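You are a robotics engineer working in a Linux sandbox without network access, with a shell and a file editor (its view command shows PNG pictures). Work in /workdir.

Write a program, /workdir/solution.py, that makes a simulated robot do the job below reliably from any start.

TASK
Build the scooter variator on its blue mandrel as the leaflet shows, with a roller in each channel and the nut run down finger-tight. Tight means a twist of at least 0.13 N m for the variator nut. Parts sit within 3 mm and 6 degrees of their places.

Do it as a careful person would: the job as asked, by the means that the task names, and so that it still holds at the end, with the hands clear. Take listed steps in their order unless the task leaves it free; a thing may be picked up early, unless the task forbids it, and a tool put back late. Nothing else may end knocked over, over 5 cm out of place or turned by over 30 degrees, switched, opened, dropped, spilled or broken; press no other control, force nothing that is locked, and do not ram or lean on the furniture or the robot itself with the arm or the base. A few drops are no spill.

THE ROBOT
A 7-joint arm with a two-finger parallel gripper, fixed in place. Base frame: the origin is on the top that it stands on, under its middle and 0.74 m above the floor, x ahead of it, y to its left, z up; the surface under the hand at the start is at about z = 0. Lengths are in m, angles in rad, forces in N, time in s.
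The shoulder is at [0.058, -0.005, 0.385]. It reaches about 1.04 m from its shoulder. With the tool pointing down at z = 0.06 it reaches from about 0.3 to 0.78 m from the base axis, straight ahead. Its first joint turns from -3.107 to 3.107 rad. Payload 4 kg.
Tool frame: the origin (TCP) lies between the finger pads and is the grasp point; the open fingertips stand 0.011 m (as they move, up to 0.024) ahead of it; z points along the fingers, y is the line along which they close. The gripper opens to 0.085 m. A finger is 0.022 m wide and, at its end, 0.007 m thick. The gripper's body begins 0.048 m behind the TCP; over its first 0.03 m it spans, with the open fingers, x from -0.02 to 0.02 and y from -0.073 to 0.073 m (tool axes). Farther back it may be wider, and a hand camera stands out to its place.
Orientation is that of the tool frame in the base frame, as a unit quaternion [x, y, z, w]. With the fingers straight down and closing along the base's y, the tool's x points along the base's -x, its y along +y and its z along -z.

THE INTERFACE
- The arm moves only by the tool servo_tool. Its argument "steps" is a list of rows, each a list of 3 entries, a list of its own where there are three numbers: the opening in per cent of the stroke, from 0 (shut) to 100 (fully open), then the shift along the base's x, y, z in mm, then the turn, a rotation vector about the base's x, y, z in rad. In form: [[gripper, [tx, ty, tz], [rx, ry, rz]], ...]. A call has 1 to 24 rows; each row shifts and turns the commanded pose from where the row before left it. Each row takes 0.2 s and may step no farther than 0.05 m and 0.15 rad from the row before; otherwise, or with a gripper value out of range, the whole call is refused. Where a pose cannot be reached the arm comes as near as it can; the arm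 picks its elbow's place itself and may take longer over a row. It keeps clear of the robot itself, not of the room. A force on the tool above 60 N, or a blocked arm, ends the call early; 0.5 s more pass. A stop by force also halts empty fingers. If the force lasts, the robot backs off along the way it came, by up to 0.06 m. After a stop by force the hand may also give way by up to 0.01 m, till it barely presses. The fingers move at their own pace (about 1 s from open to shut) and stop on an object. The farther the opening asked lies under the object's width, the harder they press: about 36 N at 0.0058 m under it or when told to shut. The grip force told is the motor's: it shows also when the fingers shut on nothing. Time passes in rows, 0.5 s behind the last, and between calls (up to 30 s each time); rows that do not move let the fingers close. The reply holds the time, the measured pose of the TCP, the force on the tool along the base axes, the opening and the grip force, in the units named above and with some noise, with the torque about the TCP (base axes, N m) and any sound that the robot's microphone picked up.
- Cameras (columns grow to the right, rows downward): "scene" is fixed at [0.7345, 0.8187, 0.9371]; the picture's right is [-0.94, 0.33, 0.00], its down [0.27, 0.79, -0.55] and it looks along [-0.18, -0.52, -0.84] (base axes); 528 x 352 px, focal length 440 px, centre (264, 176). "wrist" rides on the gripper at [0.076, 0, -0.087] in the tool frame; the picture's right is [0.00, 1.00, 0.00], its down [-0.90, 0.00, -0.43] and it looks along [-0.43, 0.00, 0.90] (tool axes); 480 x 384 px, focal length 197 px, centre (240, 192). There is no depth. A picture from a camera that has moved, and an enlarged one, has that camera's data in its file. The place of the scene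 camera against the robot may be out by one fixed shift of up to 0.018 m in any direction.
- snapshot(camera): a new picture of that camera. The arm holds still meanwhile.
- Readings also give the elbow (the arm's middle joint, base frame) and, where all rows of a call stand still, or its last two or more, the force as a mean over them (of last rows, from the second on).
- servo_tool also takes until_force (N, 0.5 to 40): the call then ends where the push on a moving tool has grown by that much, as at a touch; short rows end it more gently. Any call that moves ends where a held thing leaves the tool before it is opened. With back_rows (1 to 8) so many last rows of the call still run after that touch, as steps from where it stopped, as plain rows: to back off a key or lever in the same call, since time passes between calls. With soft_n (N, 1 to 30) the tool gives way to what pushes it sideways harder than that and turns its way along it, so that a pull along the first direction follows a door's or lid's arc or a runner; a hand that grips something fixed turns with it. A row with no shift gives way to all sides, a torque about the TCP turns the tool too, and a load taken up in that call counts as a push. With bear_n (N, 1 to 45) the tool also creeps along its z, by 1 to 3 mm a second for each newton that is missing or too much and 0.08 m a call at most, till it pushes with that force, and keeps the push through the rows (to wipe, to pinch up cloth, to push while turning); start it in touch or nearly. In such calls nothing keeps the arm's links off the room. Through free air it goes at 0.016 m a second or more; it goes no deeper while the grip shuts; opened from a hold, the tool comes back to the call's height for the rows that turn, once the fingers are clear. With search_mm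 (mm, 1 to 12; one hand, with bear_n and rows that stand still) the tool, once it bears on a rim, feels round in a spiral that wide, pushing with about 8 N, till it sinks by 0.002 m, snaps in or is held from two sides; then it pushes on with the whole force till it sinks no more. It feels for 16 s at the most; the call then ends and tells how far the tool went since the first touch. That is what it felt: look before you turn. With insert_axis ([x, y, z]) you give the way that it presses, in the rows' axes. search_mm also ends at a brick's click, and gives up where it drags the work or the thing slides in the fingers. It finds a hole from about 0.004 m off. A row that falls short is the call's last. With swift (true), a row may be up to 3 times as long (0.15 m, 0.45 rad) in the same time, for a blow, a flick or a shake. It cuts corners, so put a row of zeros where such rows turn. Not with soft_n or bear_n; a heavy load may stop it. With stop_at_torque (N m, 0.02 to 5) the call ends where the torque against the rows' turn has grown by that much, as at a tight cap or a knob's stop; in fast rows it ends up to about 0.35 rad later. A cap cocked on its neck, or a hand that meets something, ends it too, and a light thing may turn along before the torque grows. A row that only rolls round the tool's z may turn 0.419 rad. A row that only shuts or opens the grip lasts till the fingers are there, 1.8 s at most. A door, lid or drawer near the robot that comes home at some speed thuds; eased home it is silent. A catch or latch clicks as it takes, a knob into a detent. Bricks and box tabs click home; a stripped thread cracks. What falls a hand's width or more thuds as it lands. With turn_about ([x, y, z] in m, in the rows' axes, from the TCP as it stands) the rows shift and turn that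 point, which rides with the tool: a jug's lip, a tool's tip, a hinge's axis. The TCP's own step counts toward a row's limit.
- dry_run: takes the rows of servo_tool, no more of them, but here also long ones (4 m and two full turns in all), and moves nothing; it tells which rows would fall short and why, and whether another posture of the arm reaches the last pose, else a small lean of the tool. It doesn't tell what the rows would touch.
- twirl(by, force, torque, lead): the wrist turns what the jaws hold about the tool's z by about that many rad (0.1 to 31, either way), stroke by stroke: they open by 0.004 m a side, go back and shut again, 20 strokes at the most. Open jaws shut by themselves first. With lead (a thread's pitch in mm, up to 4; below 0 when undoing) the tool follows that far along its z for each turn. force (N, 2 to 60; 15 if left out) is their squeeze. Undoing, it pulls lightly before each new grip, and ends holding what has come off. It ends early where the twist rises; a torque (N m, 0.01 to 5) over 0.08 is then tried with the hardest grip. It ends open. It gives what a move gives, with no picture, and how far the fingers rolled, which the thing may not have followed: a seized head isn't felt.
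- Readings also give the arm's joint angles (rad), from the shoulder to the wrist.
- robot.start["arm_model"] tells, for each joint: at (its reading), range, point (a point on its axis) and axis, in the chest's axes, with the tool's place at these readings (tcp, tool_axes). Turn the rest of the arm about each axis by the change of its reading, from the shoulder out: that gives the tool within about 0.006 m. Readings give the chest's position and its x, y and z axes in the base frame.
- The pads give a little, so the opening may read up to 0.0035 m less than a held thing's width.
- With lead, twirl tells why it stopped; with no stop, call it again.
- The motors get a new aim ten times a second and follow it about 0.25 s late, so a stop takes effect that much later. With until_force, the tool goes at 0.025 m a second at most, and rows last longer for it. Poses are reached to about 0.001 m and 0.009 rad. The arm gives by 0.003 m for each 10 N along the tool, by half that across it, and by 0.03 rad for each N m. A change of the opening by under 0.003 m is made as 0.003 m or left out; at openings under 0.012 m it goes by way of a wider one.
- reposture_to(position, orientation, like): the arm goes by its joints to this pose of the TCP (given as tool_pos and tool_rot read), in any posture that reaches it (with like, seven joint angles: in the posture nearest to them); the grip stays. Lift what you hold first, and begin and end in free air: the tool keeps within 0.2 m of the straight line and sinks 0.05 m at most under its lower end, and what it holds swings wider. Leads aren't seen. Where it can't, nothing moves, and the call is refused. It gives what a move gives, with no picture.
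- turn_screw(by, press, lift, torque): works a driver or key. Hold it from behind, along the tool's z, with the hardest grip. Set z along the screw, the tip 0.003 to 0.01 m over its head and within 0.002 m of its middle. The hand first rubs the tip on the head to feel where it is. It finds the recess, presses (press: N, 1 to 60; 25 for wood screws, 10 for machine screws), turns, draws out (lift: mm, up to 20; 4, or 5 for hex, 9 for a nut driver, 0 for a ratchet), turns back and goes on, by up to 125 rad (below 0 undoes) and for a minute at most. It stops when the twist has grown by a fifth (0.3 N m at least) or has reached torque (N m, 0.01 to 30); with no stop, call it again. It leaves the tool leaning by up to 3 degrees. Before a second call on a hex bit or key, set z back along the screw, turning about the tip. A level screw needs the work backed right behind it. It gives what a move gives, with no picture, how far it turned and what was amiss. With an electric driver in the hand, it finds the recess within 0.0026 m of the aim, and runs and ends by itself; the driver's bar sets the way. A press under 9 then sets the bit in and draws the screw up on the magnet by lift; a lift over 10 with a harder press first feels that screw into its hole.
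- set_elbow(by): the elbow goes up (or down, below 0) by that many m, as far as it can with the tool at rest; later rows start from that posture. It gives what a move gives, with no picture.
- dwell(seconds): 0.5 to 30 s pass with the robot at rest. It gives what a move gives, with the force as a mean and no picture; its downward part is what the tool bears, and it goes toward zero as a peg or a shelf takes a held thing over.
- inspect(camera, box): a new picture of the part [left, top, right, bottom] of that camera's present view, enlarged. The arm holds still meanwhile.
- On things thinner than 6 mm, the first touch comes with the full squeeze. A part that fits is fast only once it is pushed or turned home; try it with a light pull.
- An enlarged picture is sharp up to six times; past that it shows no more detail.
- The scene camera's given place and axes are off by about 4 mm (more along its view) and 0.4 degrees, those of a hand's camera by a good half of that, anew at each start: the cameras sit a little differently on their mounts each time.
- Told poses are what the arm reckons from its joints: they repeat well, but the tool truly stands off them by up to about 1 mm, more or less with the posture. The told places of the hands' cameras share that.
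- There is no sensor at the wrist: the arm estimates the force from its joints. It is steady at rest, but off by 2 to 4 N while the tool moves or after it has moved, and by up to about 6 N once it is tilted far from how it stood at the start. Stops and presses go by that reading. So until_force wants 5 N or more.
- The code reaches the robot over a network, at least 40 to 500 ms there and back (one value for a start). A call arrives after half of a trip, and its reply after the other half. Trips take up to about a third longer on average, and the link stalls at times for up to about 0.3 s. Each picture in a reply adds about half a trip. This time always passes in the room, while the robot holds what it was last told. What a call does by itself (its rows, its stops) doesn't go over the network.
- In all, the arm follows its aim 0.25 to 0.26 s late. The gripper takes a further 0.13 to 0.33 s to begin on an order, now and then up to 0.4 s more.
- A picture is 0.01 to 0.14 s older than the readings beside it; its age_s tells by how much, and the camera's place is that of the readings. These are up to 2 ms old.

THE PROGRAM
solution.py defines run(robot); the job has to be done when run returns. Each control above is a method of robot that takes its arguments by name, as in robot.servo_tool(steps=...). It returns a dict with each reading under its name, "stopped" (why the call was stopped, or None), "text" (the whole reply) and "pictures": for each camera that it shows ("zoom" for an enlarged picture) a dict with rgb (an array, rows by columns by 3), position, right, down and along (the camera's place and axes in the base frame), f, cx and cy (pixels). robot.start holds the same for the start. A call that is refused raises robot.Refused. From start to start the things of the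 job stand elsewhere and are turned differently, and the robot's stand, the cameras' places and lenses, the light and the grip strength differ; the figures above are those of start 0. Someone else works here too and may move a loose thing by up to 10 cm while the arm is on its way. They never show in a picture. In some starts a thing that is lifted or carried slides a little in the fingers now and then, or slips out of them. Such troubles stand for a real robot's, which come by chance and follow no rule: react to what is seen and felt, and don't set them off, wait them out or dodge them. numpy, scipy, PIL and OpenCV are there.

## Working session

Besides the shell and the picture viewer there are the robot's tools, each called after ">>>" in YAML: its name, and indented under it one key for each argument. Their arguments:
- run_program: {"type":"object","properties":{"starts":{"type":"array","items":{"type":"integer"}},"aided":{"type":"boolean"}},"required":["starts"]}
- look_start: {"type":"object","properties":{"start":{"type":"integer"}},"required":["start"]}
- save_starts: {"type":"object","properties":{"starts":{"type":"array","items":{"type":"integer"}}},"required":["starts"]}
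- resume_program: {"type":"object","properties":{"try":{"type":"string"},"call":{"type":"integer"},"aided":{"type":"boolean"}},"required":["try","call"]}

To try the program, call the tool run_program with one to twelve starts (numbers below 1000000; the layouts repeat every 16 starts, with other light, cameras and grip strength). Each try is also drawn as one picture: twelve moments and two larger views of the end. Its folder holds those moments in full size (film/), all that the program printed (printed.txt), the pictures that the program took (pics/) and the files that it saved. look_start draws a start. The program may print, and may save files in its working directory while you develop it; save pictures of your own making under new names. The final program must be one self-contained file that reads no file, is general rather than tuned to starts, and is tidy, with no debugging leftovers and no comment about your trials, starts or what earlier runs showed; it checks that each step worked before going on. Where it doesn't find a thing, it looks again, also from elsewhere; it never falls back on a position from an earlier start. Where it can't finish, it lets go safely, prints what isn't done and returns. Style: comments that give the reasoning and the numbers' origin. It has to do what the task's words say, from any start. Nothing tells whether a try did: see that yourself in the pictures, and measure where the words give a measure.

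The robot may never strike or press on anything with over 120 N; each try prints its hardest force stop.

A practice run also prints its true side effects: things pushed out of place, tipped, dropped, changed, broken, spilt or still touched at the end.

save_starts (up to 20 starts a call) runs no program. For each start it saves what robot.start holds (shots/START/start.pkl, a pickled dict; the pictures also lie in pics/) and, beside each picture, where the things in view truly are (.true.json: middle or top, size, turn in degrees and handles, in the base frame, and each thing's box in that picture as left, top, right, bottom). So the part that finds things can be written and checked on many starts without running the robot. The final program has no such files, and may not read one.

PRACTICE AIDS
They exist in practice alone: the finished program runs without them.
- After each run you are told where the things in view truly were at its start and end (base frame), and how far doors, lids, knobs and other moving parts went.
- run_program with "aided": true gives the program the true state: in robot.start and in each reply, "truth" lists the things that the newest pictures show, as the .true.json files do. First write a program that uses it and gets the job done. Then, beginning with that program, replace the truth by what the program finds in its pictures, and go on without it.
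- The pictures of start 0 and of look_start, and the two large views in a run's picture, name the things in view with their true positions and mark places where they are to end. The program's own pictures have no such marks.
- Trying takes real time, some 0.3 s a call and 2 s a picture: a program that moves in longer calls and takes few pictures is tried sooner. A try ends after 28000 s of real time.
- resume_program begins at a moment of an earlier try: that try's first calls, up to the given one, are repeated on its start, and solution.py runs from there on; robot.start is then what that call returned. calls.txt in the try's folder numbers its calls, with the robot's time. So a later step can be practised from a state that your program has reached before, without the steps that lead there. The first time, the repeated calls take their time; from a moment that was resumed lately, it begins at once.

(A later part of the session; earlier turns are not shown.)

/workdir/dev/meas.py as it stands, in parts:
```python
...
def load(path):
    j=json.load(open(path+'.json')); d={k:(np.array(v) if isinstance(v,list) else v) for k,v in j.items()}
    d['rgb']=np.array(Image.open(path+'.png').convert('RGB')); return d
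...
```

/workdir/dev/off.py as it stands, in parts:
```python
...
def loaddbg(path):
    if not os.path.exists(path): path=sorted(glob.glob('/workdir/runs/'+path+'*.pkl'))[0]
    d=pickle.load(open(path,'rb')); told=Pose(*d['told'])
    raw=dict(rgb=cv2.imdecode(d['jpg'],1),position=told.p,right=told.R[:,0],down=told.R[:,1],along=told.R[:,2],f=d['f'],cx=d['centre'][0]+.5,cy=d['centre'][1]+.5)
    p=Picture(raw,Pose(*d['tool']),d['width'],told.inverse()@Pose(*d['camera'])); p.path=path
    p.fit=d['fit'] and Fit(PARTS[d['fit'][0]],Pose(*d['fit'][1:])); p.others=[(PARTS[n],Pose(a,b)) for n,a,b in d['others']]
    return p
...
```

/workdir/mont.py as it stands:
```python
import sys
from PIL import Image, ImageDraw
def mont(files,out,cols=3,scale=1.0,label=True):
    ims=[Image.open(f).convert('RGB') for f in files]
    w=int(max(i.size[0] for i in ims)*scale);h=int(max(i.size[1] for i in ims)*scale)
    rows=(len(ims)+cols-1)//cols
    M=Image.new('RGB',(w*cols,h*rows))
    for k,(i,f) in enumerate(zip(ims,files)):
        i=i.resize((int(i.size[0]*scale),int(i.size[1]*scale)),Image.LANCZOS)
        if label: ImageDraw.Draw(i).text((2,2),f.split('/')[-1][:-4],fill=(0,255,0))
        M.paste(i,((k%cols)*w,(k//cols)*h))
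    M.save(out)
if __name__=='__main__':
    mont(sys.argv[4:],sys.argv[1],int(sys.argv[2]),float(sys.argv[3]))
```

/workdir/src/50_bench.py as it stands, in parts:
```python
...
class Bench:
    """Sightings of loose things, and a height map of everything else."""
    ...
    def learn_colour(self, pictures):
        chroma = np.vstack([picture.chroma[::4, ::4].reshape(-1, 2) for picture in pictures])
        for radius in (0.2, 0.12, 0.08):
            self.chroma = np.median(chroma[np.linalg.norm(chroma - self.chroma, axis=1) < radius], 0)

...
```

>>> run_program:
  starts: [0,2,4,7,15,3,5,8,9,10,12,13]

```text
start 0: the program ran to its end; ended at 1701 s after 694 calls; force stops 0; side effects: none; picture: runs/019_start0/film.png
truly, at the start (base frame, m): starter dog middle [0.549, 0.43, 0.005], turned 6.0 degrees; finned drive face middle [0.691, 0.47, 0.016], turned -67.0 degrees; copper shim middle [0.485, 0.352, 0.015], turned -113.0 degrees; long drive boss middle [0.618, 0.337, 0.018], turned -94.0 degrees; sliding face middle [0.899, 0.315, 0.021], turned 23.0 degrees; roller weight middle [0.617, 0.098, 0.01], turned -27.0 degrees; roller weight middle [0.719, 0.305, 0.01], turned 83.0 degrees; roller weight middle [0.764, 0.339, 0.01], turned 96.0 degrees; roller weight middle [0.624, 0.019, 0.01], turned -147.0 degrees; roller weight middle [0.745, 0.23, 0.01], turned -134.0 degrees; roller weight middle [0.513, -0.122, 0.01], turned 90.0 degrees; ramp plate middle [0.511, 0.063, 0.009], turned 105.0 degrees; slide guide middle [0.381, 0.269, 0.008], turned 77.0 degrees; slide guide middle [0.682, 0.138, 0.008], turned -115.0 degrees; slide guide middle [0.421, 0.365, 0.008], turned -161.0 degrees; spacer collar middle [0.482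, -0.086, 0.006], turned -89.0 degrees
truly, at the end (base frame, m): finned drive face middle [0.633, 0.215, 0.05], turned -93.0 degrees; sliding face middle [0.632, 0.216, 0.088], turned -15.0 degrees; ramp plate middle [0.633, 0.216, 0.106], turned 105.0 degrees; slide guide middle [0.665, 0.183, 0.102], turned -45.0 degrees; slide guide middle [0.587, 0.203, 0.102], turned -165.0 degrees; slide guide middle [0.645, 0.261, 0.102], turned 75.0 degrees; spacer collar middle [0.633, 0.216, 0.121], turned -59.0 degrees; steel washer middle [0.632, 0.216, 0.128], turned -146.0 degrees; variator nut middle [0.633, 0.216, 0.136], turned 13.0 degrees; shim rest middle [0.473, 0.324, 0.007], turned -113.0 degrees; roller holder middle [0.735, 0.12, 0.004], turned -135.0 degrees
starter dog: it isn't where it was
The variator is built and its nut is tight.

start 2: the program ran to its end; ended at 1920 s after 746 calls; force stops 0; side effects: none; picture: runs/019_start2/film.png
truly, at the start (base frame, m): starter dog middle [0.115, 0.531, 0.005], turned -157.0 degrees; finned drive face middle [0.089, 0.732, 0.016], turned -105.0 degrees; copper shim middle [0.205, 0.445, 0.015], turned -90.0 degrees; long drive boss middle [0.28, 0.66, 0.018], turned -4.0 degrees; sliding face middle [0.425, 0.771, 0.021], turned 13.0 degrees; roller weight middle [0.314, 0.276, 0.01], turned 126.0 degrees; roller weight middle [0.203, 0.624, 0.01], turned -10.0 degrees; roller weight middle [0.211, 0.72, 0.01], turned 56.0 degrees; roller weight middle [0.37, 0.623, 0.01], turned -128.0 degrees; roller weight middle [0.169, 0.255, 0.01], turned -112.0 degrees; roller weight middle [0.374, 0.494, 0.01], turned 117.0 degrees; ramp plate middle [0.299, 0.411, 0.009],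 turned 90.0 degrees; slide guide middle [0.216, 0.499, 0.008], turned -179.0 degrees; slide guide middle [0.417, 0.283, 0.008], turned 103.0 degrees; slide guide middle [0.376, 0.297, 0.008], turned 153.0 degrees; spacer collar middle [0.091, 0.426, 0.006], turned -58.0 degrees
truly, at the end (base frame, m): finned drive face middle [0.295, 0.55, 0.05], turned -123.0 degrees; sliding face middle [0.295, 0.55, 0.088], turned 30.0 degrees; ramp plate middle [0.295, 0.55, 0.106], turned 151.0 degrees; slide guide middle [0.271, 0.59, 0.102], turned 120.0 degrees; slide guide middle [0.342, 0.55, 0.102], turned 0.0 degrees; slide guide middle [0.272, 0.508, 0.102], turned -120.0 degrees; spacer collar middle [0.295, 0.55, 0.121], turned -89.0 degrees; steel washer middle [0.295, 0.549, 0.128], turned -118.0 degrees; variator nut middle [0.295, 0.55, 0.136], turned 65.0 degrees; shim rest middle [0.205, 0.415, 0.007], turned -90.0 degrees; roller holder middle [0.435, 0.555, 0.004], turned -90.0 degrees
sliding face: it slipped out
sliding face: it slipped out
ramp plate: it won't go into its place
The variator is built and its nut is tight.

start 4: the program ran to its end; ended at 505 s after 335 calls; force stops 0; side effects: none; picture: runs/019_start4/film.png
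truly, at the start (base frame, m): starter dog middle [0.195, 0.645, 0.005], turned 29.0 degrees; finned drive face middle [0.16, 0.768, 0.016], turned 5.0 degrees; copper shim middle [0.203, 0.468, 0.015], turned -103.0 degrees; long drive boss middle [0.338, 0.706, 0.018], turned 136.0 degrees; sliding face middle [0.401, 0.81, 0.021], turned -75.0 degrees; roller weight middle [0.351, 0.647, 0.01], turned -90.0 degrees; roller weight middle [0.477, 0.533, 0.01], turned -38.0 degrees; roller weight middle [0.381, 0.581, 0.01], turned 33.0 degrees; roller weight middle [0.205, 0.586, 0.01], turned -120.0 degrees; roller weight middle [0.472, 0.588, 0.008], turned -98.0 degrees; roller weight middle [0.282, 0.288, 0.01], turned 153.0 degrees; ramp plate middle [0.325, 0.445, 0.009], turned -125.0 degrees; slide guide middle [0.427, 0.292, 0.008], turned 103.0 degrees; slide guide middle [0.364, 0.311, 0.008], turned -65.0 degrees; slide guide middle [0.233, 0.291, 0.008], turned 31.0 degrees; spacer collar middle [0.13, 0.431, 0.006], turned -179.0 degrees
truly, at the end (base frame, m): finned drive face middle [0.295, 0.6, 0.05], turned -15.0 degrees; copper shim middle [0.295, 0.6, 0.066], turned -93.0 degrees; long drive boss middle [0.288, 0.759, 0.012], turned 19.0 degrees; sliding face middle [0.402, 0.812, 0.021], turned -76.0 degrees; roller weight middle [0.351, 0.647, 0.01], turned -90.0 degrees; roller weight middle [0.477, 0.533, 0.01], turned -38.0 degrees; roller weight middle [0.381, 0.581, 0.01], turned 33.0 degrees; roller weight middle [0.205, 0.586, 0.01], turned -120.0 degrees; roller weight middle [0.472, 0.588, 0.008], turned -98.0 degrees; roller weight middle [0.282, 0.288, 0.01], turned 153.0 degrees; ramp plate middle [0.325, 0.445, 0.009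], turned -125.0 degrees; slide guide middle [0.427, 0.292, 0.008], turned 103.0 degrees; slide guide middle [0.364, 0.311, 0.008], turned -65.0 degrees; slide guide middle [0.233, 0.291, 0.008], turned 31.0 degrees; spacer collar middle [0.13, 0.431, 0.006], turned -179.0 degrees; steel washer middle [0.189, 0.409, 0.015], turned -103.0 degrees
drive boss: it slipped out
drive boss: there is no room for the fingers
drive boss: there is no room for the fingers
drive boss: there is no room for the fingers
drive boss: there is no room for the fingers
drive boss: there is no room for the fingers
drive boss: there is no room for the fingers
Not finished, as the drive boss couldn't be built in. Still to do: fit the drive boss, fit the sliding face, fit the roller, fit the roller, fit the roller, fit the roller, fit the roller, fit the roller, fit the ramp plate, fit the slide guide, fit the slide guide, fit the slide guide, fit the spacer collar, fit the washer, fit the nut, run the nut down.

start 7: the program ran to its end; ended at 1595 s after 724 calls; force stops 0; side effects: none; picture: runs/019_start7/film.png
truly, at the start (base frame, m): starter dog middle [0.323, 0.614, 0.005], turned 94.0 degrees; finned drive face middle [0.064, 0.722, 0.016], turned 31.0 degrees; copper shim middle [0.105, 0.419, 0.015], turned -67.0 degrees; long drive boss middle [0.223, 0.358, 0.018], turned 47.0 degrees; sliding face middle [0.286, 0.736, 0.021], turned 155.0 degrees; roller weight middle [0.406, 0.709, 0.01], turned -92.0 degrees; roller weight middle [0.316, 0.547, 0.01], turned 17.0 degrees; roller weight middle [0.381, 0.411, 0.017], turned 120.0 degrees; roller weight middle [0.372, 0.22, 0.01], turned 161.0 degrees; roller weight middle [0.285, 0.389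, 0.01], turned 66.0 degrees; roller weight middle [0.431, 0.483, 0.01], turned 32.0 degrees; ramp plate middle [0.09, 0.541, 0.009], turned -35.0 degrees; slide guide middle [0.302, 0.473, 0.008], turned -134.0 degrees; slide guide middle [0.364, 0.329, 0.008], turned -140.0 degrees; slide guide middle [0.435, 0.443, 0.008], turned -7.0 degrees; spacer collar middle [0.289, 0.264, 0.006], turned 14.0 degrees
truly, at the end (base frame, m): finned drive face middle [0.245, 0.5, 0.05], turned 71.0 degrees; sliding face middle [0.245, 0.5, 0.088], turned 149.0 degrees; ramp plate middle [0.245, 0.5, 0.106], turned -91.0 degrees; slide guide middle [0.221, 0.46, 0.102], turned -121.0 degrees; slide guide middle [0.222, 0.542, 0.102], turned 119.0 degrees; slide guide middle [0.292, 0.5, 0.102], turned 0.0 degrees; spacer collar middle [0.245, 0.5, 0.121], turned 18.0 degrees; steel washer middle [0.245, 0.501, 0.128], turned -108.0 degrees; variator nut middle [0.245, 0.5, 0.136], turned 58.0 degrees; shim rest middle [0.116, 0.391, 0.007], turned -67.0 degrees; roller holder middle [0.385, 0.506, 0.004], turned -90.0 degrees
roller: it isn't where it was
roller: it can't be made out in the fingers
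The variator is built and its nut is tight.

start 15: the program ran to its end; ended at 2050 s after 775 calls; force stops 0; side effects: none; picture: runs/019_start15/film.png
truly, at the start (base frame, m): starter dog middle [0.554, 0.242, 0.005], turned -36.0 degrees; finned drive face middle [0.548, 0.404, 0.016], turned 152.0 degrees; copper shim middle [0.336, 0.225, 0.015], turned -120.0 degrees; long drive boss middle [0.455, -0.025, 0.018], turned 134.0 degrees; sliding face middle [0.729, 0.269, 0.021], turned -128.0 degrees; roller weight middle [0.393, 0.106, 0.01], turned -49.0 degrees; roller weight middle [0.403, 0.04, 0.01], turned -6.0 degrees; roller weight middle [0.622, 0.0, 0.01], turned -142.0 degrees; roller weight middle [0.522, -0.025, 0.008], turned -20.0 degrees; roller weight middle [0.302, 0.05, 0.01], turned 130.0 degrees; roller weight middle [0.403, 0.187, 0.01], turned 37.0 degrees; ramp plate middle [0.428, 0.284, 0.009], turned 47.0 degrees; slide guide middle [0.285, 0.098, 0.008], turned -37.0 degrees; slide guide middle [0.282, -0.015, 0.008], turned 18.0 degrees; slide guide middle [0.406, -0.045, 0.008], turned -37.0 degrees; spacer collar middle [0.246, -0.075, 0.006], turned -20.0 degrees
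truly, at the end (base frame, m): finned drive face middle [0.492, 0.145, 0.05], turned 176.0 degrees; sliding face middle [0.491, 0.146, 0.088], turned -14.0 degrees; ramp plate middle [0.492, 0.145, 0.106], turned -14.0 degrees; slide guide middle [0.525, 0.113, 0.102], turned -44.0 degrees; slide guide middle [0.503, 0.191, 0.102], turned 76.0 degrees; slide guide middle [0.446, 0.132, 0.102], turned -164.0 degrees; spacer collar middle [0.492, 0.145, 0.121], turned 37.0 degrees; steel washer middle [0.492, 0.145, 0.128], turned -156.0 degrees; variator nut middle [0.491, 0.145, 0.136], turned 79.0 degrees; shim rest middle [0.321, 0.199, 0.007], turned -120.0 degrees; roller holder middle [0.603, 0.079, 0.004], turned -138.0 degrees; variator leaflet middle [0.708, -0.1, 0.133], turned -134.0 degrees
drive boss: there is no room for the fingers
drive boss: there is no room for the fingers
drive boss: there is no room for the fingers
spacer collar: it isn't where it was
nut: it slipped out
The variator is built and its nut is tight.

start 3: the program ran to its end; ended at 2032 s after 802 calls; force stops 0; side effects: none; picture: runs/019_start3/film.png
truly, at the start (base frame, m): starter dog middle [0.382, 0.25, 0.005], turned -105.0 degrees; finned drive face middle [0.655, 0.483, 0.016], turned -158.0 degrees; copper shim middle [0.499, 0.18, 0.015], turned -133.0 degrees; long drive boss middle [0.69, 0.314, 0.018], turned 119.0 degrees; sliding face middle [0.862, 0.308, 0.021], turned -124.0 degrees; roller weight middle [0.55, 0.246, 0.01], turned -59.0 degrees; roller weight middle [0.619, 0.363, 0.01], turned 110.0 degrees; roller weight middle [0.729, 0.206, 0.01], turned 56.0 degrees; roller weight middle [0.445, -0.075, 0.01], turned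 -4.0 degrees; roller weight middle [0.55, -0.11, 0.01], turned 43.0 degrees; roller weight middle [0.665, 0.147, 0.01], turned 140.0 degrees; ramp plate middle [0.532, 0.035, 0.009], turned -70.0 degrees; slide guide middle [0.6, 0.261, 0.008], turned -32.0 degrees; slide guide middle [0.54, -0.159, 0.008], turned 150.0 degrees; slide guide middle [0.36, 0.111, 0.008], turned -46.0 degrees; spacer collar middle [0.506, 0.398, 0.006], turned 154.0 degrees
truly, at the end (base frame, m): finned drive face middle [0.633, 0.216, 0.05], turned -162.0 degrees; sliding face middle [0.633, 0.216, 0.088], turned -117.0 degrees; ramp plate middle [0.633, 0.215, 0.107], turned 2.0 degrees; slide guide middle [0.6, 0.261, 0.008], turned -32.0 degrees; slide guide middle [0.437, 0.332, 0.007], turned 41.0 degrees; slide guide middle [0.631, 0.262, 0.102], turned 93.0 degrees; spacer collar middle [0.506, 0.398, 0.006], turned 154.0 degrees; steel washer middle [0.458, 0.136, 0.015], turned -133.0 degrees; variator nut middle [0.536, 0.295, 0.007], turned -149.0 degrees; shim rest middle [0.479, 0.158, 0.007], turned -133.0 degrees
finned drive face: it isn't where it was
slide guide: it slipped out
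slide guide: it slipped out
slide guide: there is no room for the fingers
slide guide: there is no room for the fingers
slide guide: the arm fell short of its aim
slide guide: the arm fell short of its aim
slide guide: the arm fell short of its aim
slide guide: the arm fell short of its aim
Not finished, as the slide guide couldn't be built in. Still to do: fit the slide guide, fit the slide guide, fit the spacer collar, fit the washer, fit the nut, run the nut down.

start 5: the program ran to its end; ended at 1811 s after 683 calls; force stops 0; side effects: none; picture: runs/019_start5/film.png
truly, at the start (base frame, m): starter dog middle [0.717, 0.278, 0.005], turned 146.0 degrees; finned drive face middle [0.647, 0.521, 0.016], turned 29.0 degrees; copper shim middle [0.456, 0.205, 0.015], turned -132.0 degrees; long drive boss middle [0.53, 0.367, 0.018], turned -154.0 degrees; sliding face middle [0.878, 0.291, 0.021], turned 161.0 degrees; roller weight middle [0.67, 0.141, 0.01], turned 136.0 degrees; roller weight middle [0.852, 0.169, 0.01], turned 163.0 degrees; roller weight middle [0.716, 0.18, 0.01], turned 46.0 degrees; roller weight middle [0.738, 0.041, 0.01], turned 142.0 degrees; roller weight middle [0.528, 0.246, 0.01], turned -178.0 degrees; roller weight middle [0.665, 0.317, 0.01], turned -80.0 degrees; ramp plate middle [0.536, 0.086, 0.009], turned -162.0 degrees; slide guide middle [0.466, 0.284, 0.008], turned 117.0 degrees; slide guide middle [0.349, 0.1, 0.008], turned -43.0 degrees; slide guide middle [0.486, -0.063, 0.008], turned -160.0 degrees; spacer collar middle [0.364, 0.216, 0.006], turned -16.0 degrees
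truly, at the end (base frame, m): finned drive face middle [0.633, 0.216, 0.05], turned -3.0 degrees; sliding face middle [0.632, 0.215, 0.088], turned 105.0 degrees; ramp plate middle [0.633, 0.216, 0.106], turned -136.0 degrees; slide guide middle [0.666, 0.182, 0.102], turned -46.0 degrees; slide guide middle [0.587, 0.203, 0.102], turned -165.0 degrees; slide guide middle [0.645, 0.261, 0.102], turned 75.0 degrees; spacer collar middle [0.633, 0.215, 0.121], turned -29.0 degrees; steel washer middle [0.633, 0.216, 0.128], turned -165.0 degrees; variator nut middle [0.633, 0.216, 0.136], turned -101.0 degrees; shim rest middle [0.436, 0.183, 0.007], turned -132.0 degrees; roller holder middle [0.735, 0.12, 0.004], turned -135.0 degrees
The variator is built and its nut is tight.

start 8: the program ran to its end; ended at 1525 s after 667 calls; force stops 0; side effects: none; picture: runs/019_start8/film.png
truly, at the start (base frame, m): starter dog middle [0.32, 0.549, 0.005], turned -54.0 degrees; finned drive face middle [0.002, 0.67, 0.016], turned 77.0 degrees; copper shim middle [0.136, 0.378, 0.015], turned -116.0 degrees; long drive boss middle [0.045, 0.532, 0.018], turned 50.0 degrees; sliding face middle [0.33, 0.714, 0.021], turned -75.0 degrees; roller weight middle [0.1, 0.579, 0.01], turned -140.0 degrees; roller weight middle [0.205, 0.687, 0.01], turned 138.0 degrees; roller weight middle [0.18, 0.64, 0.01], turned 1.0 degrees; roller weight middle [0.164, 0.592, 0.01], turned 54.0 degrees; roller weight middle [0.428, 0.567, 0.01], turned 42.0 degrees; roller weight middle [0.382, 0.245, 0.01], turned -148.0 degrees; ramp plate middle [0.282, 0.367, 0.009], turned 86.0 degrees; slide guide middle [0.377, 0.305, 0.008], turned 139.0 degrees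; slide guide middle [0.184, 0.445, 0.008], turned 58.0 degrees; slide guide middle [0.296, 0.255, 0.008], turned 169.0 degrees; spacer collar middle [0.214, 0.267, 0.006], turned 98.0 degrees
truly, at the end (base frame, m): finned drive face middle [0.245, 0.5, 0.05], turned 147.0 degrees; sliding face middle [0.245, 0.501, 0.088], turned -89.0 degrees; ramp plate middle [0.245, 0.501, 0.106], turned 151.0 degrees; slide guide middle [0.222, 0.46, 0.102], turned -119.0 degrees; slide guide middle [0.221, 0.541, 0.102], turned 121.0 degrees; slide guide middle [0.292, 0.502, 0.102], turned 1.0 degrees; spacer collar middle [0.245, 0.5, 0.121], turned 116.0 degrees; steel washer middle [0.245, 0.501, 0.128], turned -110.0 degrees; variator nut middle [0.245, 0.5, 0.136], turned 122.0 degrees; shim rest middle [0.123, 0.351, 0.007], turned -116.0 degrees; roller holder middle [0.385, 0.505, 0.004], turned -90.0 degrees; variator leaflet middle [0.556, 0.499, 0.133], turned -91.0 degrees
finned drive face: the fingers didn't close on it
The variator is built and its nut is tight.

start 9: the program ran to its end; ended at 38 s after 17 calls; force stops 0; side effects: none; picture: runs/019_start9/film.png
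truly, at the start (base frame, m): starter dog middle [0.633, 0.453, 0.005], turned 58.0 degrees; finned drive face middle [0.763, 0.407, 0.016], turned 61.0 degrees; copper shim middle [0.478, 0.187, 0.015], turned -136.0 degrees; long drive boss middle [0.749, 0.21, 0.018], turned 152.0 degrees; sliding face middle [0.872, 0.283, 0.021], turned 109.0 degrees; roller weight middle [0.681, 0.052, 0.017], turned 152.0 degrees; roller weight middle [0.521, 0.39, 0.01], turned -2.0 degrees; roller weight middle [0.568, 0.306, 0.01], turned 167.0 degrees; roller weight middle [0.612, 0.344, 0.01], turned 89.0 degrees; roller weight middle [0.617, 0.009, 0.01], turned 165.0 degrees; roller weight middle [0.393, 0.042, 0.01], turned -132.0 degrees; ramp plate middle [0.53, 0.074, 0.009], turned 119.0 degrees; slide guide middle [0.519, 0.318, 0.008], turned 79.0 degrees; slide guide middle [0.753, 0.056, 0.008], turned -89.0 degrees; slide guide middle [0.403, 0.328, 0.008], turned -169.0 degrees; spacer collar middle [0.636, 0.112, 0.006], turned 113.0 degrees
truly, at the end (base frame, m): starter dog middle [0.633, 0.453, 0.005], turned 58.0 degrees; finned drive face middle [0.763, 0.407, 0.016], turned 61.0 degrees; copper shim middle [0.478, 0.187, 0.015], turned -136.0 degrees; long drive boss middle [0.749, 0.21, 0.018], turned 152.0 degrees; sliding face middle [0.872, 0.283, 0.021], turned 109.0 degrees; roller weight middle [0.681, 0.052, 0.017], turned 152.0 degrees; roller weight middle [0.521, 0.39, 0.01], turned -2.0 degrees; roller weight middle [0.568, 0.306, 0.01], turned 167.0 degrees; roller weight middle [0.612, 0.344, 0.01], turned 89.0 degrees; roller weight middle [0.617, 0.009, 0.01], turned 165.0 degrees; roller weight middle [0.393, 0.042, 0.01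], turned -132.0 degrees; ramp plate middle [0.53, 0.074, 0.009], turned 119.0 degrees; slide guide middle [0.519, 0.318, 0.008], turned 79.0 degrees; slide guide middle [0.753, 0.056, 0.008], turned -89.0 degrees; slide guide middle [0.403, 0.328, 0.008], turned -169.0 degrees; spacer collar middle [0.636, 0.112, 0.006], turned 113.0 degrees
Not finished, as the mandrel wasn't found. Still to do: fit the starter dog, fit the finned drive face, fit the copper shim, fit the drive boss, fit the sliding face, fit the roller, fit the roller, fit the roller, fit the roller, fit the roller, fit the roller, fit the ramp plate, fit the slide guide, fit the slide guide, fit the slide guide, fit the spacer collar, fit the washer, fit the nut, run the nut down.

start 10: the program ran to its end; ended at 889 s after 481 calls; force stops 0; side effects: none; picture: runs/019_start10/film.png
truly, at the start (base frame, m): starter dog middle [0.527, 0.372, 0.005], turned 33.0 degrees; finned drive face middle [0.657, 0.319, 0.016], turned -139.0 degrees; copper shim middle [0.376, 0.179, 0.015], turned -144.0 degrees; long drive boss middle [0.711, 0.417, 0.018], turned 135.0 degrees; sliding face middle [0.785, 0.247, 0.021], turned -130.0 degrees; roller weight middle [0.601, 0.118, 0.01], turned -88.0 degrees; roller weight middle [0.513, 0.304, 0.01], turned -137.0 degrees; roller weight middle [0.432, 0.236, 0.01], turned 50.0 degrees; roller weight middle [0.412, 0.286, 0.01], turned -76.0 degrees; roller weight middle [0.649, 0.188, 0.01], turned -152.0 degrees; roller weight middle [0.328, -0.098, 0.01], turned -113.0 degrees; ramp plate middle [0.46, 0.08, 0.009], turned -162.0 degrees; slide guide middle [0.329, 0.024, 0.008], turned 74.0 degrees; slide guide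 middle [0.289, -0.062, 0.008], turned -88.0 degrees; slide guide middle [0.428, -0.092, 0.008], turned 71.0 degrees; spacer collar middle [0.564, 0.27, 0.006], turned 12.0 degrees
truly, at the end (base frame, m): finned drive face middle [0.527, 0.18, 0.05], turned -138.0 degrees; long drive boss middle [0.527, 0.18, 0.085], turned 123.0 degrees; sliding face middle [0.528, 0.18, 0.088], turned -135.0 degrees; roller weight middle [0.547, 0.199, 0.088], turned -135.0 degrees; roller weight middle [0.52, 0.207, 0.088], turned -75.0 degrees; roller weight middle [0.554, 0.173, 0.088], turned -15.0 degrees; roller weight middle [0.508, 0.161, 0.088], turned -135.0 degrees; roller weight middle [0.649, 0.188, 0.01], turned -152.0 degrees; roller weight middle [0.501, 0.187, 0.088], turned 165.0 degrees; ramp plate middle [0.46, 0.08, 0.009], turned -162.0 degrees; slide guide middle [0.329, 0.024, 0.008], turned 74.0 degrees; slide guide middle [0.289, -0.062, 0.008], turned -88.0 degrees; slide guide middle [0.428, -0.092, 0.008], turned 71.0 degrees; spacer collar middle [0.564, 0.27, 0.006], turned 12.0 degrees; steel washer middle [0.327, 0.144, 0.015], turned -144.0 degrees; variator nut middle [0.345, -0.045, 0.007], turned -122.0 degrees
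roller: there is no room for the fingers
roller: there is no room for the fingers
roller: there is no room for the fingers
roller: there is no room for the fingers
roller: there is no room for the fingers
roller: there is no room for the fingers
roller: there is no room for the fingers
roller: there is no room for the fingers
roller: there is no room for the fingers
roller: there is no room for the fingers
Not finished, as the roller couldn't be built in. Still to do: fit the roller, fit the ramp plate, fit the slide guide, fit the slide guide, fit the slide guide, fit the spacer collar, fit the washer, fit the nut, run the nut down.

start 12: the program ran to its end; ended at 775 s after 462 calls; force stops 0; side effects: none; picture: runs/019_start12/film.png
truly, at the start (base frame, m): starter dog middle [0.095, 0.624, 0.005], turned 75.0 degrees; finned drive face middle [0.233, 0.798, 0.016], turned -92.0 degrees; copper shim middle [0.198, 0.409, 0.015], turned -84.0 degrees; long drive boss middle [0.116, 0.707, 0.018], turned 158.0 degrees; sliding face middle [0.408, 0.774, 0.021], turned -112.0 degrees; roller weight middle [0.457, 0.402, 0.01], turned 52.0 degrees; roller weight middle [0.177, 0.601, 0.01], turned -18.0 degrees; roller weight middle [0.445, 0.479, 0.015], turned -2.0 degrees; roller weight middle [0.359, 0.599, 0.01], turned -142.0 degrees; roller weight middle [0.247, 0.222, 0.01], turned -138.0 degrees; roller weight middle [0.198, 0.558, 0.01], turned 24.0 degrees; ramp plate middle [0.325, 0.395, 0.009], turned -125.0 degrees; slide guide middle [0.117, 0.346, 0.008], turned 145.0 degrees; slide guide middle [0.107, 0.409, 0.008], turned -146.0 degrees; slide guide middle [0.378, 0.247, 0.008], turned -54.0 degrees; spacer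 collar middle [0.308, 0.277, 0.006], turned -163.0 degrees
truly, at the end (base frame, m): finned drive face middle [0.295, 0.55, 0.05], turned -111.0 degrees; long drive boss middle [0.295, 0.55, 0.085], turned 128.0 degrees; sliding face middle [0.295, 0.551, 0.088], turned -90.0 degrees; roller weight middle [0.295, 0.578, 0.088], turned 90.0 degrees; roller weight middle [0.271, 0.537, 0.088], turned -150.0 degrees; roller weight middle [0.295, 0.523, 0.088], turned 90.0 degrees; roller weight middle [0.359, 0.599, 0.01], turned -142.0 degrees; roller weight middle [0.318, 0.565, 0.088], turned -150.0 degrees; roller weight middle [0.271, 0.564, 0.088], turned 150.0 degrees; ramp plate middle [0.325, 0.395, 0.009], turned -125.0 degrees; slide guide middle [0.117, 0.346, 0.008], turned 145.0 degrees; slide guide middle [0.107, 0.409, 0.008], turned -146.0 degrees; slide guide middle [0.378, 0.247, 0.008], turned -54.0 degrees; spacer collar middle [0.308, 0.277, 0.006], turned -163.0 degrees; steel washer middle [0.204, 0.35, 0.015], turned -84.0 degrees; variator nut middle [0.476, 0.214, 0.007], turned -57.0 degrees
roller: the fingers didn't close on it
roller: there is no room for the fingers
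roller: there is no room for the fingers
roller: there is no room for the fingers
roller: there is no room for the fingers
roller: there is no room for the fingers
roller: there is no room for the fingers
roller: there is no room for the fingers
roller: there is no room for the fingers
roller: there is no room for the fingers
Not finished, as the roller couldn't be built in. Still to do: fit the roller, fit the ramp plate, fit the slide guide, fit the slide guide, fit the slide guide, fit the spacer collar, fit the washer, fit the nut, run the nut down.

start 13: the program ran to its end; ended at 885 s after 503 calls; force stops 0; side effects: none; picture: runs/019_start13/film.png
truly, at the start (base frame, m): starter dog middle [0.114, 0.582, 0.005], turned -98.0 degrees; finned drive face middle [0.154, 0.821, 0.016], turned -65.0 degrees; copper shim middle [0.16, 0.474, 0.015], turned -98.0 degrees; long drive boss middle [0.272, 0.699, 0.018], turned 33.0 degrees; sliding face middle [0.366, 0.817, 0.021], turned -78.0 degrees; roller weight middle [0.381, 0.716, 0.01], turned 112.0 degrees; roller weight middle [0.468, 0.633, 0.01], turned 143.0 degrees; roller weight middle [0.355, 0.61, 0.01], turned -36.0 degrees; roller weight middle [0.373, 0.258, 0.01], turned -154.0 degrees; roller weight middle [0.454, 0.338, 0.01], turned -27.0 degrees; roller weight middle [0.399, 0.607, 0.01], turned -38.0 degrees; ramp plate middle [0.315, 0.446, 0.009], turned -156.0 degrees; slide guide middle [0.478, 0.282, 0.008], turned 139.0 degrees; slide guide middle [0.273, 0.295, 0.008], turned 74.0 degrees; slide guide middle [0.314, 0.333, 0.008], turned 160.0 degrees; spacer collar middle [0.396, 0.319, 0.006], turned -56.0 degrees
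truly, at the end (base frame, m): finned drive face middle [0.295, 0.6, 0.05], turned -88.0 degrees; long drive boss middle [0.295, 0.6, 0.085], turned 11.0 degrees; sliding face middle [0.295, 0.6, 0.088], turned -90.0 degrees; roller weight middle [0.272, 0.586, 0.088], turned 30.0 degrees; roller weight middle [0.319, 0.614, 0.088], turned 30.0 degrees; roller weight middle [0.355, 0.61, 0.01], turned -36.0 degrees; roller weight middle [0.295, 0.573, 0.088], turned -90.0 degrees; roller weight middle [0.295, 0.628, 0.088], turned -90.0 degrees; roller weight middle [0.271, 0.614, 0.088], turned 150.0 degrees; ramp plate middle [0.315, 0.446, 0.009], turned -156.0 degrees; slide guide middle [0.478, 0.282, 0.008], turned 139.0 degrees; slide guide middle [0.273, 0.295, 0.008], turned 74.0 degrees; slide guide middle [0.314, 0.333, 0.008], turned 160.0 degrees; spacer collar middle [0.396, 0.319, 0.006], turned -56.0 degrees; steel washer middle [0.151, 0.414, 0.015], turned -98.0 degrees; variator nut middle [0.383, 0.561, 0.007], turned -85.0 degrees
roller: there is no room for the fingers
roller: the fingers met something
roller: there is no room for the fingers
roller: there is no room for the fingers
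roller: there is no room for the fingers
roller: there is no room for the fingers
roller: there is no room for the fingers
roller: there is no room for the fingers
roller: there is no room for the fingers
Not finished, as the roller couldn't be built in. Still to do: fit the roller, fit the ramp plate, fit the slide guide, fit the slide guide, fit the slide guide, fit the spacer collar, fit the washer, fit the nut, run the nut down.
```

```bash
cd /workdir; grep -v "  go t" runs/019_start9/log.txt | cut -c1-200; ls runs/019_start9; python mont.py pics/a.png 4 1 runs/019_start9/d00*.jpg
```

```text
  d001_mandrel_none 0
  REFUSED [1.3 0.09 -0.01 1.7 -0.00 1.1 0.00] [1.8 0.09 0.0 1.7 -0.0 1.1 0.0]
  d002_mandrel_none 0
  d003_mandrel_none 0
  REFUSED [0.67 0.09 -0.09 1.7 0.01 1.1 -0.00] [2.3 0.09 0.0 1.7 -0.0 1.1 0.0]
  d004_mandrel_none 0
  d005_mandrel_none 0
  d006_mandrel_none 0
  d007_mandrel_none 0
calls.txt
d001_mandrel_none.jpg
d001_mandrel_none.pkl
d002_mandrel_none.jpg
d002_mandrel_none.pkl
d003_mandrel_none.jpg
d003_mandrel_none.pkl
d004_mandrel_none.jpg
d004_mandrel_none.pkl
d005_mandrel_none.jpg
d005_mandrel_none.pkl
d006_mandrel_none.jpg
d006_mandrel_none.pkl
d007_mandrel_none.jpg
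d007_mandrel_none.pkl
film
film.png
log.txt
pics
printed.txt
solution.py
```

View /workdir/pics/a.png

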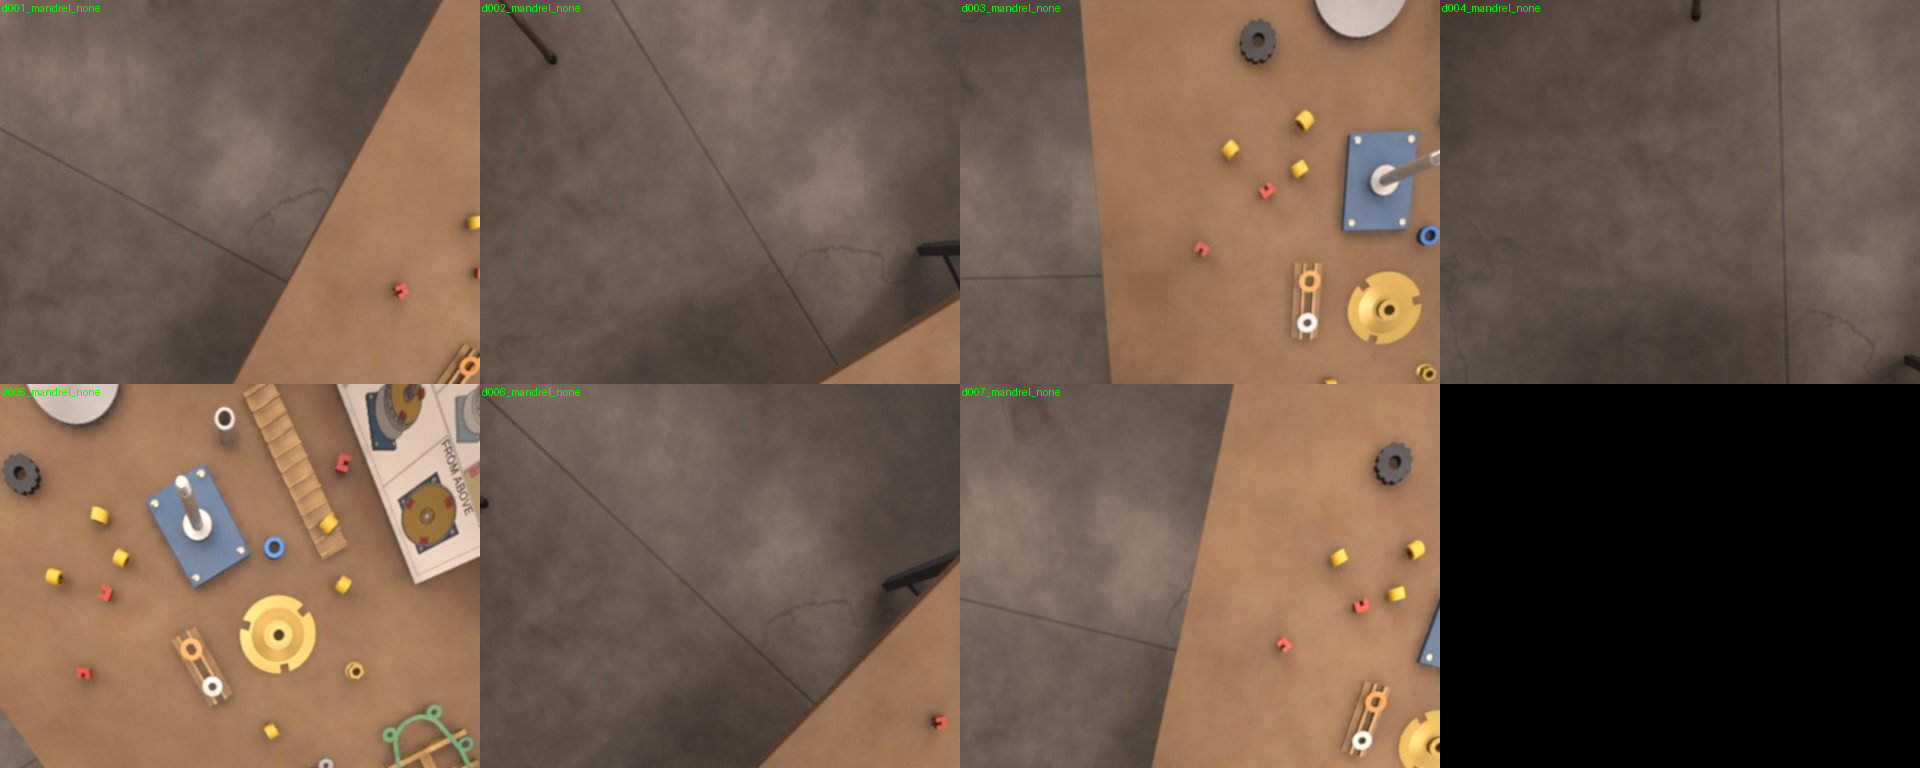

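```bash
cd /workdir && cat > dev/t1.py <<'E'
from off import *
B=Bench()
for f in sorted(glob.glob('/workdir/runs/019_start9/d00*.pkl')):
    p=loaddbg(f); B.learn_colour([p]); B2=Bench(); B2.learn_colour([p]); print(B.chroma,B2.chroma)
import zlib
for r in sorted(glob.glob('/workdir/runs/01[89]*/state_00.bin')):
    st=pickle.loads(zlib.decompress(open(r,'rb').read())); print(r[14:28],st['chroma'],st['mandrel'][0])
for s in range(16):
    st=pickle.load(open(f'/workdir/shots/{s}/start.pkl','rb')); c=st['pictures']['scene']
    P=np.array(c['position']); a=np.array(c['along']); aim=P-a*P[2]/a[2]
    print(s,'aim',aim[:2],'tool',np.array(st['tool_pos']))
E
cd dev && python t1.py
```

```text
[ 0.138  -0.1155] [ 0.138  -0.1155]
[ 0.1385 -0.1157] [ 0.1385 -0.1157]
[ 0.1377 -0.1147] [ 0.2781 -0.2844]
[ 0.1393 -0.117 ] [ 0.1393 -0.117 ]
[ 0.1117 -0.1012] [ 0.2785 -0.2842]
[ 0.1389 -0.116 ] [ 0.1389 -0.116 ]
[ 0.1373 -0.1149] [ 0.1373 -0.1149]
018_start0/sta [ 0.2888 -0.2239] [0.6321 0.2157 0.0003]
018_start1/sta [ 0.2128 -0.2404] [0.6326 0.2153 0.0002]
018_start11/st [ 0.2415 -0.2506] [ 0.6331  0.2154 -0.0001]
018_start15/st [ 0.3383 -0.3016] [ 0.4915  0.1456 -0.0002]
018_start2/sta [ 0.1291 -0.1704] [0.2953 0.5493 0.0002]
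018_start4/sta [ 0.2534 -0.2478] [0.295  0.5999 0.0003]
018_start6/sta [ 0.2159 -0.1751] [0.4913 0.1446 0.0002]
018_start7/sta [ 0.2351 -0.278 ] [0.2458 0.4999 0.0006]
019_start0/sta [ 0.2886 -0.2234] [0.6319 0.2157 0.0003]
019_start10/st [ 0.2518 -0.2433] [0.5271 0.1797 0.0002]
019_start12/st [ 0.2637 -0.2362] [0.2939 0.5503 0.0001]
019_start13/st [ 0.23   -0.1943] [0.2942 0.6    0.0003]
019_start15/st [ 0.3381 -0.3012] [ 0.4915  0.1456 -0.0002]
019_start2/sta [ 0.1293 -0.1705] [0.2952 0.5494 0.0004]
019_start3/sta [ 0.1971 -0.1864] [ 0.6328  0.2163 -0.0002]
019_start4/sta [ 0.2533 -0.2479] [ 0.2951  0.6    -0.0001]
019_start5/sta [ 0.2318 -0.1927] [0.6322 0.2152 0.0002]
019_start7/sta [ 0.2348 -0.2774] [0.2459 0.5    0.0001]
019_start8/sta [ 0.2507 -0.2118] [0.2451 0.5006 0.0001]
0 aim [0.5345 0.2412] tool [0.5199 0.0814 0.3373]
1 aim [0.56   0.2631] tool [0.4567 0.2946 0.3895]
2 aim [0.2151 0.6197] tool [0.5383 0.1844 0.3956]
3 aim [0.5779 0.2087] tool [ 0.4282 -0.1675  0.3854]
4 aim [0.2995 0.5977] tool [0.1836 0.4218 0.3688]
5 aim [0.6838 0.2026] tool [0.4065 0.3607 0.3408]
6 aim [0.3548 0.1964] tool [0.4416 0.1287 0.3805]
7 aim [0.2194 0.4868] tool [0.1757 0.3833 0.4273]
8 aim [0.2856 0.5439] tool [0.1895 0.4191 0.3287]
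9 aim [0.6261 0.2863] tool [0.1921 0.4179 0.3706]
10 aim [0.4876 0.1117] tool [0.3076 0.3417 0.372 ]
11 aim [0.5445 0.2789] tool [0.437  0.0443 0.396 ]
12 aim [0.2928 0.3221] tool [0.4284 0.334  0.3966]
13 aim [0.2678 0.5402] tool [0.4649 0.2813 0.3753]
14 aim [0.2594 0.5827] tool [-0.1521  0.4009  0.385 ]
15 aim [0.4755 0.169 ] tool [0.4784 0.0536 0.3662]
```

```bash
cd /workdir && for s in 4 10; do echo "--- $s"; grep -v "  go t" runs/019_start$s/log.txt | cut -c1-190 | tail -32; done
```

```text
--- 4
  lower  miss [0.09 -0.01 -0.01] [2.0, -1.2, 1.0]
  closed 24.1 for 24 30.7
SETBACK it slipped out at [332.6 690.5 232.3]
== drive boss 1 t 281
  d025_find_drive 0.594 at [446.2 -207.6 12.0] 0.213 [('washer', 0.39)]
SETBACK there is no room for the fingers at [447.2 -191.9 260.6]
== drive boss 2 t 300
  d026_find_drive 0.298 at [322.1 171.4 12.0] -0.0939 [('washer', 0.37)]
  d027_find_drive 0.482 at [440.7 -25.8 12.0] 0.107 []
  d028_find_drive 0.87 at [288.1 758.6 12.2] 0.515 [('washer', 0.35)]
SETBACK there is no room for the fingers at [257.4 653.1 224.8]
== drive boss 3 t 337
  d029_find_drive 0.338 at [316.2 141.7 12.0] -0.0442 [('washer', 0.51)]
  d030_find_drive 0.567 at [455.0 -22.3 12.0] 0.187 []
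SETBACK there is no room for the fingers at [431.6 -7.4 259.5]
== drive boss 4 t 352
  d031_find_drive 0.528 at [457.6 -207.8 12.0] 0.125 [('washer', 0.43)]
SETBACK there is no room for the fingers at [453.3 -209.6 245.6]
== drive boss 5 t 360
  d032_find_drive 0.284 at [314.0 144.5 11.9] -0.11 [('washer', 0.43)]
  d033_find_drive 0.475 at [180.6 403.6 12.0] 0.0993 [('washer', 0.99)]
  d034_find_drive 0.493 at [440.6 -25.6 12.0] 0.117 []
  REFUSED [1.2 -0.10 0.00 1.9 0.00 1.4 0.64] [1.8 -0.10 0.0 1.9 -0.0 1.4 0.64]
  REFUSED [1.8 -0.10 0.00 1.9 0.00 1.4 0.64] [2.0 0.16 0.0 1.7 -0.13 1.2 0.69]
  REFUSED [3.0 -0.15 1.1 1.8 0.11 1.3 0.48] [1.6 0.16 0.0 1.7 -0.13 1.2 0.69]
  REFUSED [1.5 0.42 -0.04 1.4 -0.27 1.0 0.76] [1.8 0.42 0.0 1.4 -0.30 1.0 0.78]
  d035_find_drive 0.355 at [294.5 165.5 12.0] -0.0236 [('washer', 0.46)]
  d036_find_drive 0.882 at [287.9 758.9 12.3] 0.528 [('washer', 0.34)]
SETBACK there is no room for the fingers at [257.3 652.4 225.4]
== drive boss 6 t 491
  d037_find_drive 0.507 at [456.3 -207.9 12.0] 0.107 [('washer', 0.44)]
SETBACK there is no room for the fingers at [452.6 -209.4 245.6]
--- 10
  reached 7.04 over seat; left -0.0586
  d066_turn_sliding 0.93 at [527.5 179.3 88.6] -0.0378 [0.35 -0.37 67.3]
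  d067_check_roller 0.889 at [520.2 206.5 90.5] [True, True]
  off [-0.23 0.34 1.9] 105
STATE 10 call 405
== roller 0 t 678
  d068_find_roller 0.756 at [649.4 186.8 10.1] 0.392 []
SETBACK there is no room for the fingers at [552.8 237.8 220.8]
== roller 1 t 699
  d069_find_roller 0.574 at [345.0 -45.5 7.4] 0.17 [('copper shim', 0.42), ('nut', 0.93)]
  d070_find_roller 0.816 at [649.4 187.1 10.2] 0.409 []
SETBACK there is no room for the fingers at [658.6 190.2 231.6]
== roller 2 t 736
  d071_find_roller 0.637 at [345.5 -45.9 7.5] 0.225 [('copper shim', 0.49), ('nut', 0.96)]
  d072_find_roller 0.803 at [649.6 187.3 10.3] 0.408 []
SETBACK there is no room for the fingers at [599.7 90.4 221.2]
== roller 3 t 765
  d073_find_roller 0.634 at [345.2 -44.9 7.5] 0.222 [('copper shim', 0.47), ('nut', 0.95)]
  d074_find_roller 0.794 at [649.7 186.8 10.2] 0.424 []
SETBACK there is no room for the fingers at [552.8 237.0 220.8]
== roller 4 t 794
  d075_find_roller 0.593 at [344.8 -45.3 7.4] 0.187 [('copper shim', 0.47), ('nut', 0.92)]
  d076_find_roller 0.809 at [649.3 187.2 10.3] 0.402 []
SETBACK there is no room for the fingers at [658.8 190.2 232.0]
== roller 5 t 831
  d077_find_roller 0.695 at [345.2 -45.7 7.5] 0.274 [('copper shim', 0.43), ('nut', 0.97)]
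  d078_find_roller 0.821 at [649.6 187.1 10.2] 0.426 []
SETBACK there is no room for the fingers at [599.7 90.8 220.9]
== roller 6 t 865
  d079_find_roller 0.601 at [345.2 -45.1 7.4] 0.194 [('copper shim', 0.45), ('nut', 0.93)]
  d080_find_roller 0.805 at [649.2 187.1 10.1] 0.423 []
SETBACK there is no room for the fingers at [646.6 197.0 231.4]
```

```bash
cd /workdir && for s in 12 13; do echo "--- $s"; grep -v "  go t" runs/019_start$s/log.txt | grep -E "find_roller|SETBACK|grip|aside" | cut -c1-150 | tail -26 | head -14; done; python mont.py pics/a.png 3 1 runs/019_start10/d068*.jpg runs/019_start10/d070*.jpg runs/019_start4/d028*.jpg runs/019_start4/d025*.jpg $(ls runs/019_start12/d*find_roller.jpg | tail -1) $(ls runs/019_start13/d*find_roller.jpg | tail -1); python mont.py pics/b.png 2 1 runs/019_start10/map.png runs/019_start4/map.png runs/019_start12/map.png runs/019_start13/map.png
```

```text
--- 12
  grip cost 0.283 yaw/tilt -54.8 15 open 0.027 turn None r 0.612
  d046_find_roller 0.753 at [357.9 599.6 10.2] 0.366 []
SETBACK there is no room for the fingers at [378.7 642.7 226.4]
  d047_find_roller 0.794 at [246.2 222.6 10.2] 0.409 [('nut', 0.44)]
  grip cost 0.0398 yaw/tilt -7.98 -5 open 0.027 turn None r 0.292
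  d053_find_roller 0.808 at [358.0 599.5 10.3] 0.414 []
SETBACK there is no room for the fingers at [403.1 614.2 226.2]
  d054_find_roller 0.812 at [176.3 600.9 10.2] 0.459 [('nut', 0.37)]
  grip cost 0.0809 yaw/tilt 83.2 0 open 0.027 turn None r 0.612
  d060_find_roller 0.849 at [197.6 558.0 10.2] 0.477 [('nut', 0.38)]
  grip cost 0.336 yaw/tilt -52.8 15 open 0.027 turn None r 0.572
  d066_find_roller 0.742 at [357.8 599.6 10.2] 0.355 []
SETBACK there is no room for the fingers at [379.4 642.0 226.8]
  d067_find_roller 0.77 at [358.0 599.6 10.2] 0.383 []
--- 13
  d053_find_roller 0.802 at [380.6 716.1 10.1] 0.423 []
  grip cost 1.63 yaw/tilt 46.3 20 open 0.027 turn None r 0.78
  d059_find_roller 0.773 at [398.6 606.9 10.3] 0.418 []
  grip cost 0.972 yaw/tilt 81 10 open 0.027 turn None r 0.694
SETBACK the fingers met something at [401.2 605.4 32.8]
  d061_find_roller 0.747 at [398.4 606.8 10.3] 0.391 []
  grip cost 1.4 yaw/tilt -99.2 -5 open 0.027 turn None r 0.695
  d067_find_roller 0.691 at [354.2 610.0 10.2] 0.283 []
SETBACK there is no room for the fingers at [401.7 589.1 226.7]
  d068_find_roller 0.828 at [353.9 610.2 10.4] 0.483 []
SETBACK there is no room for the fingers at [403.2 624.8 226.9]
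  d069_find_roller 0.572 at [382.9 560.9 7.5] 0.169 [('copper shim', 0.36), ('nut', 0.94)]
  d070_find_roller 0.831 at [354.2 610.1 10.4] 0.501 []
SETBACK there is no room for the fingers at [402.6 624.7 226.3]
```

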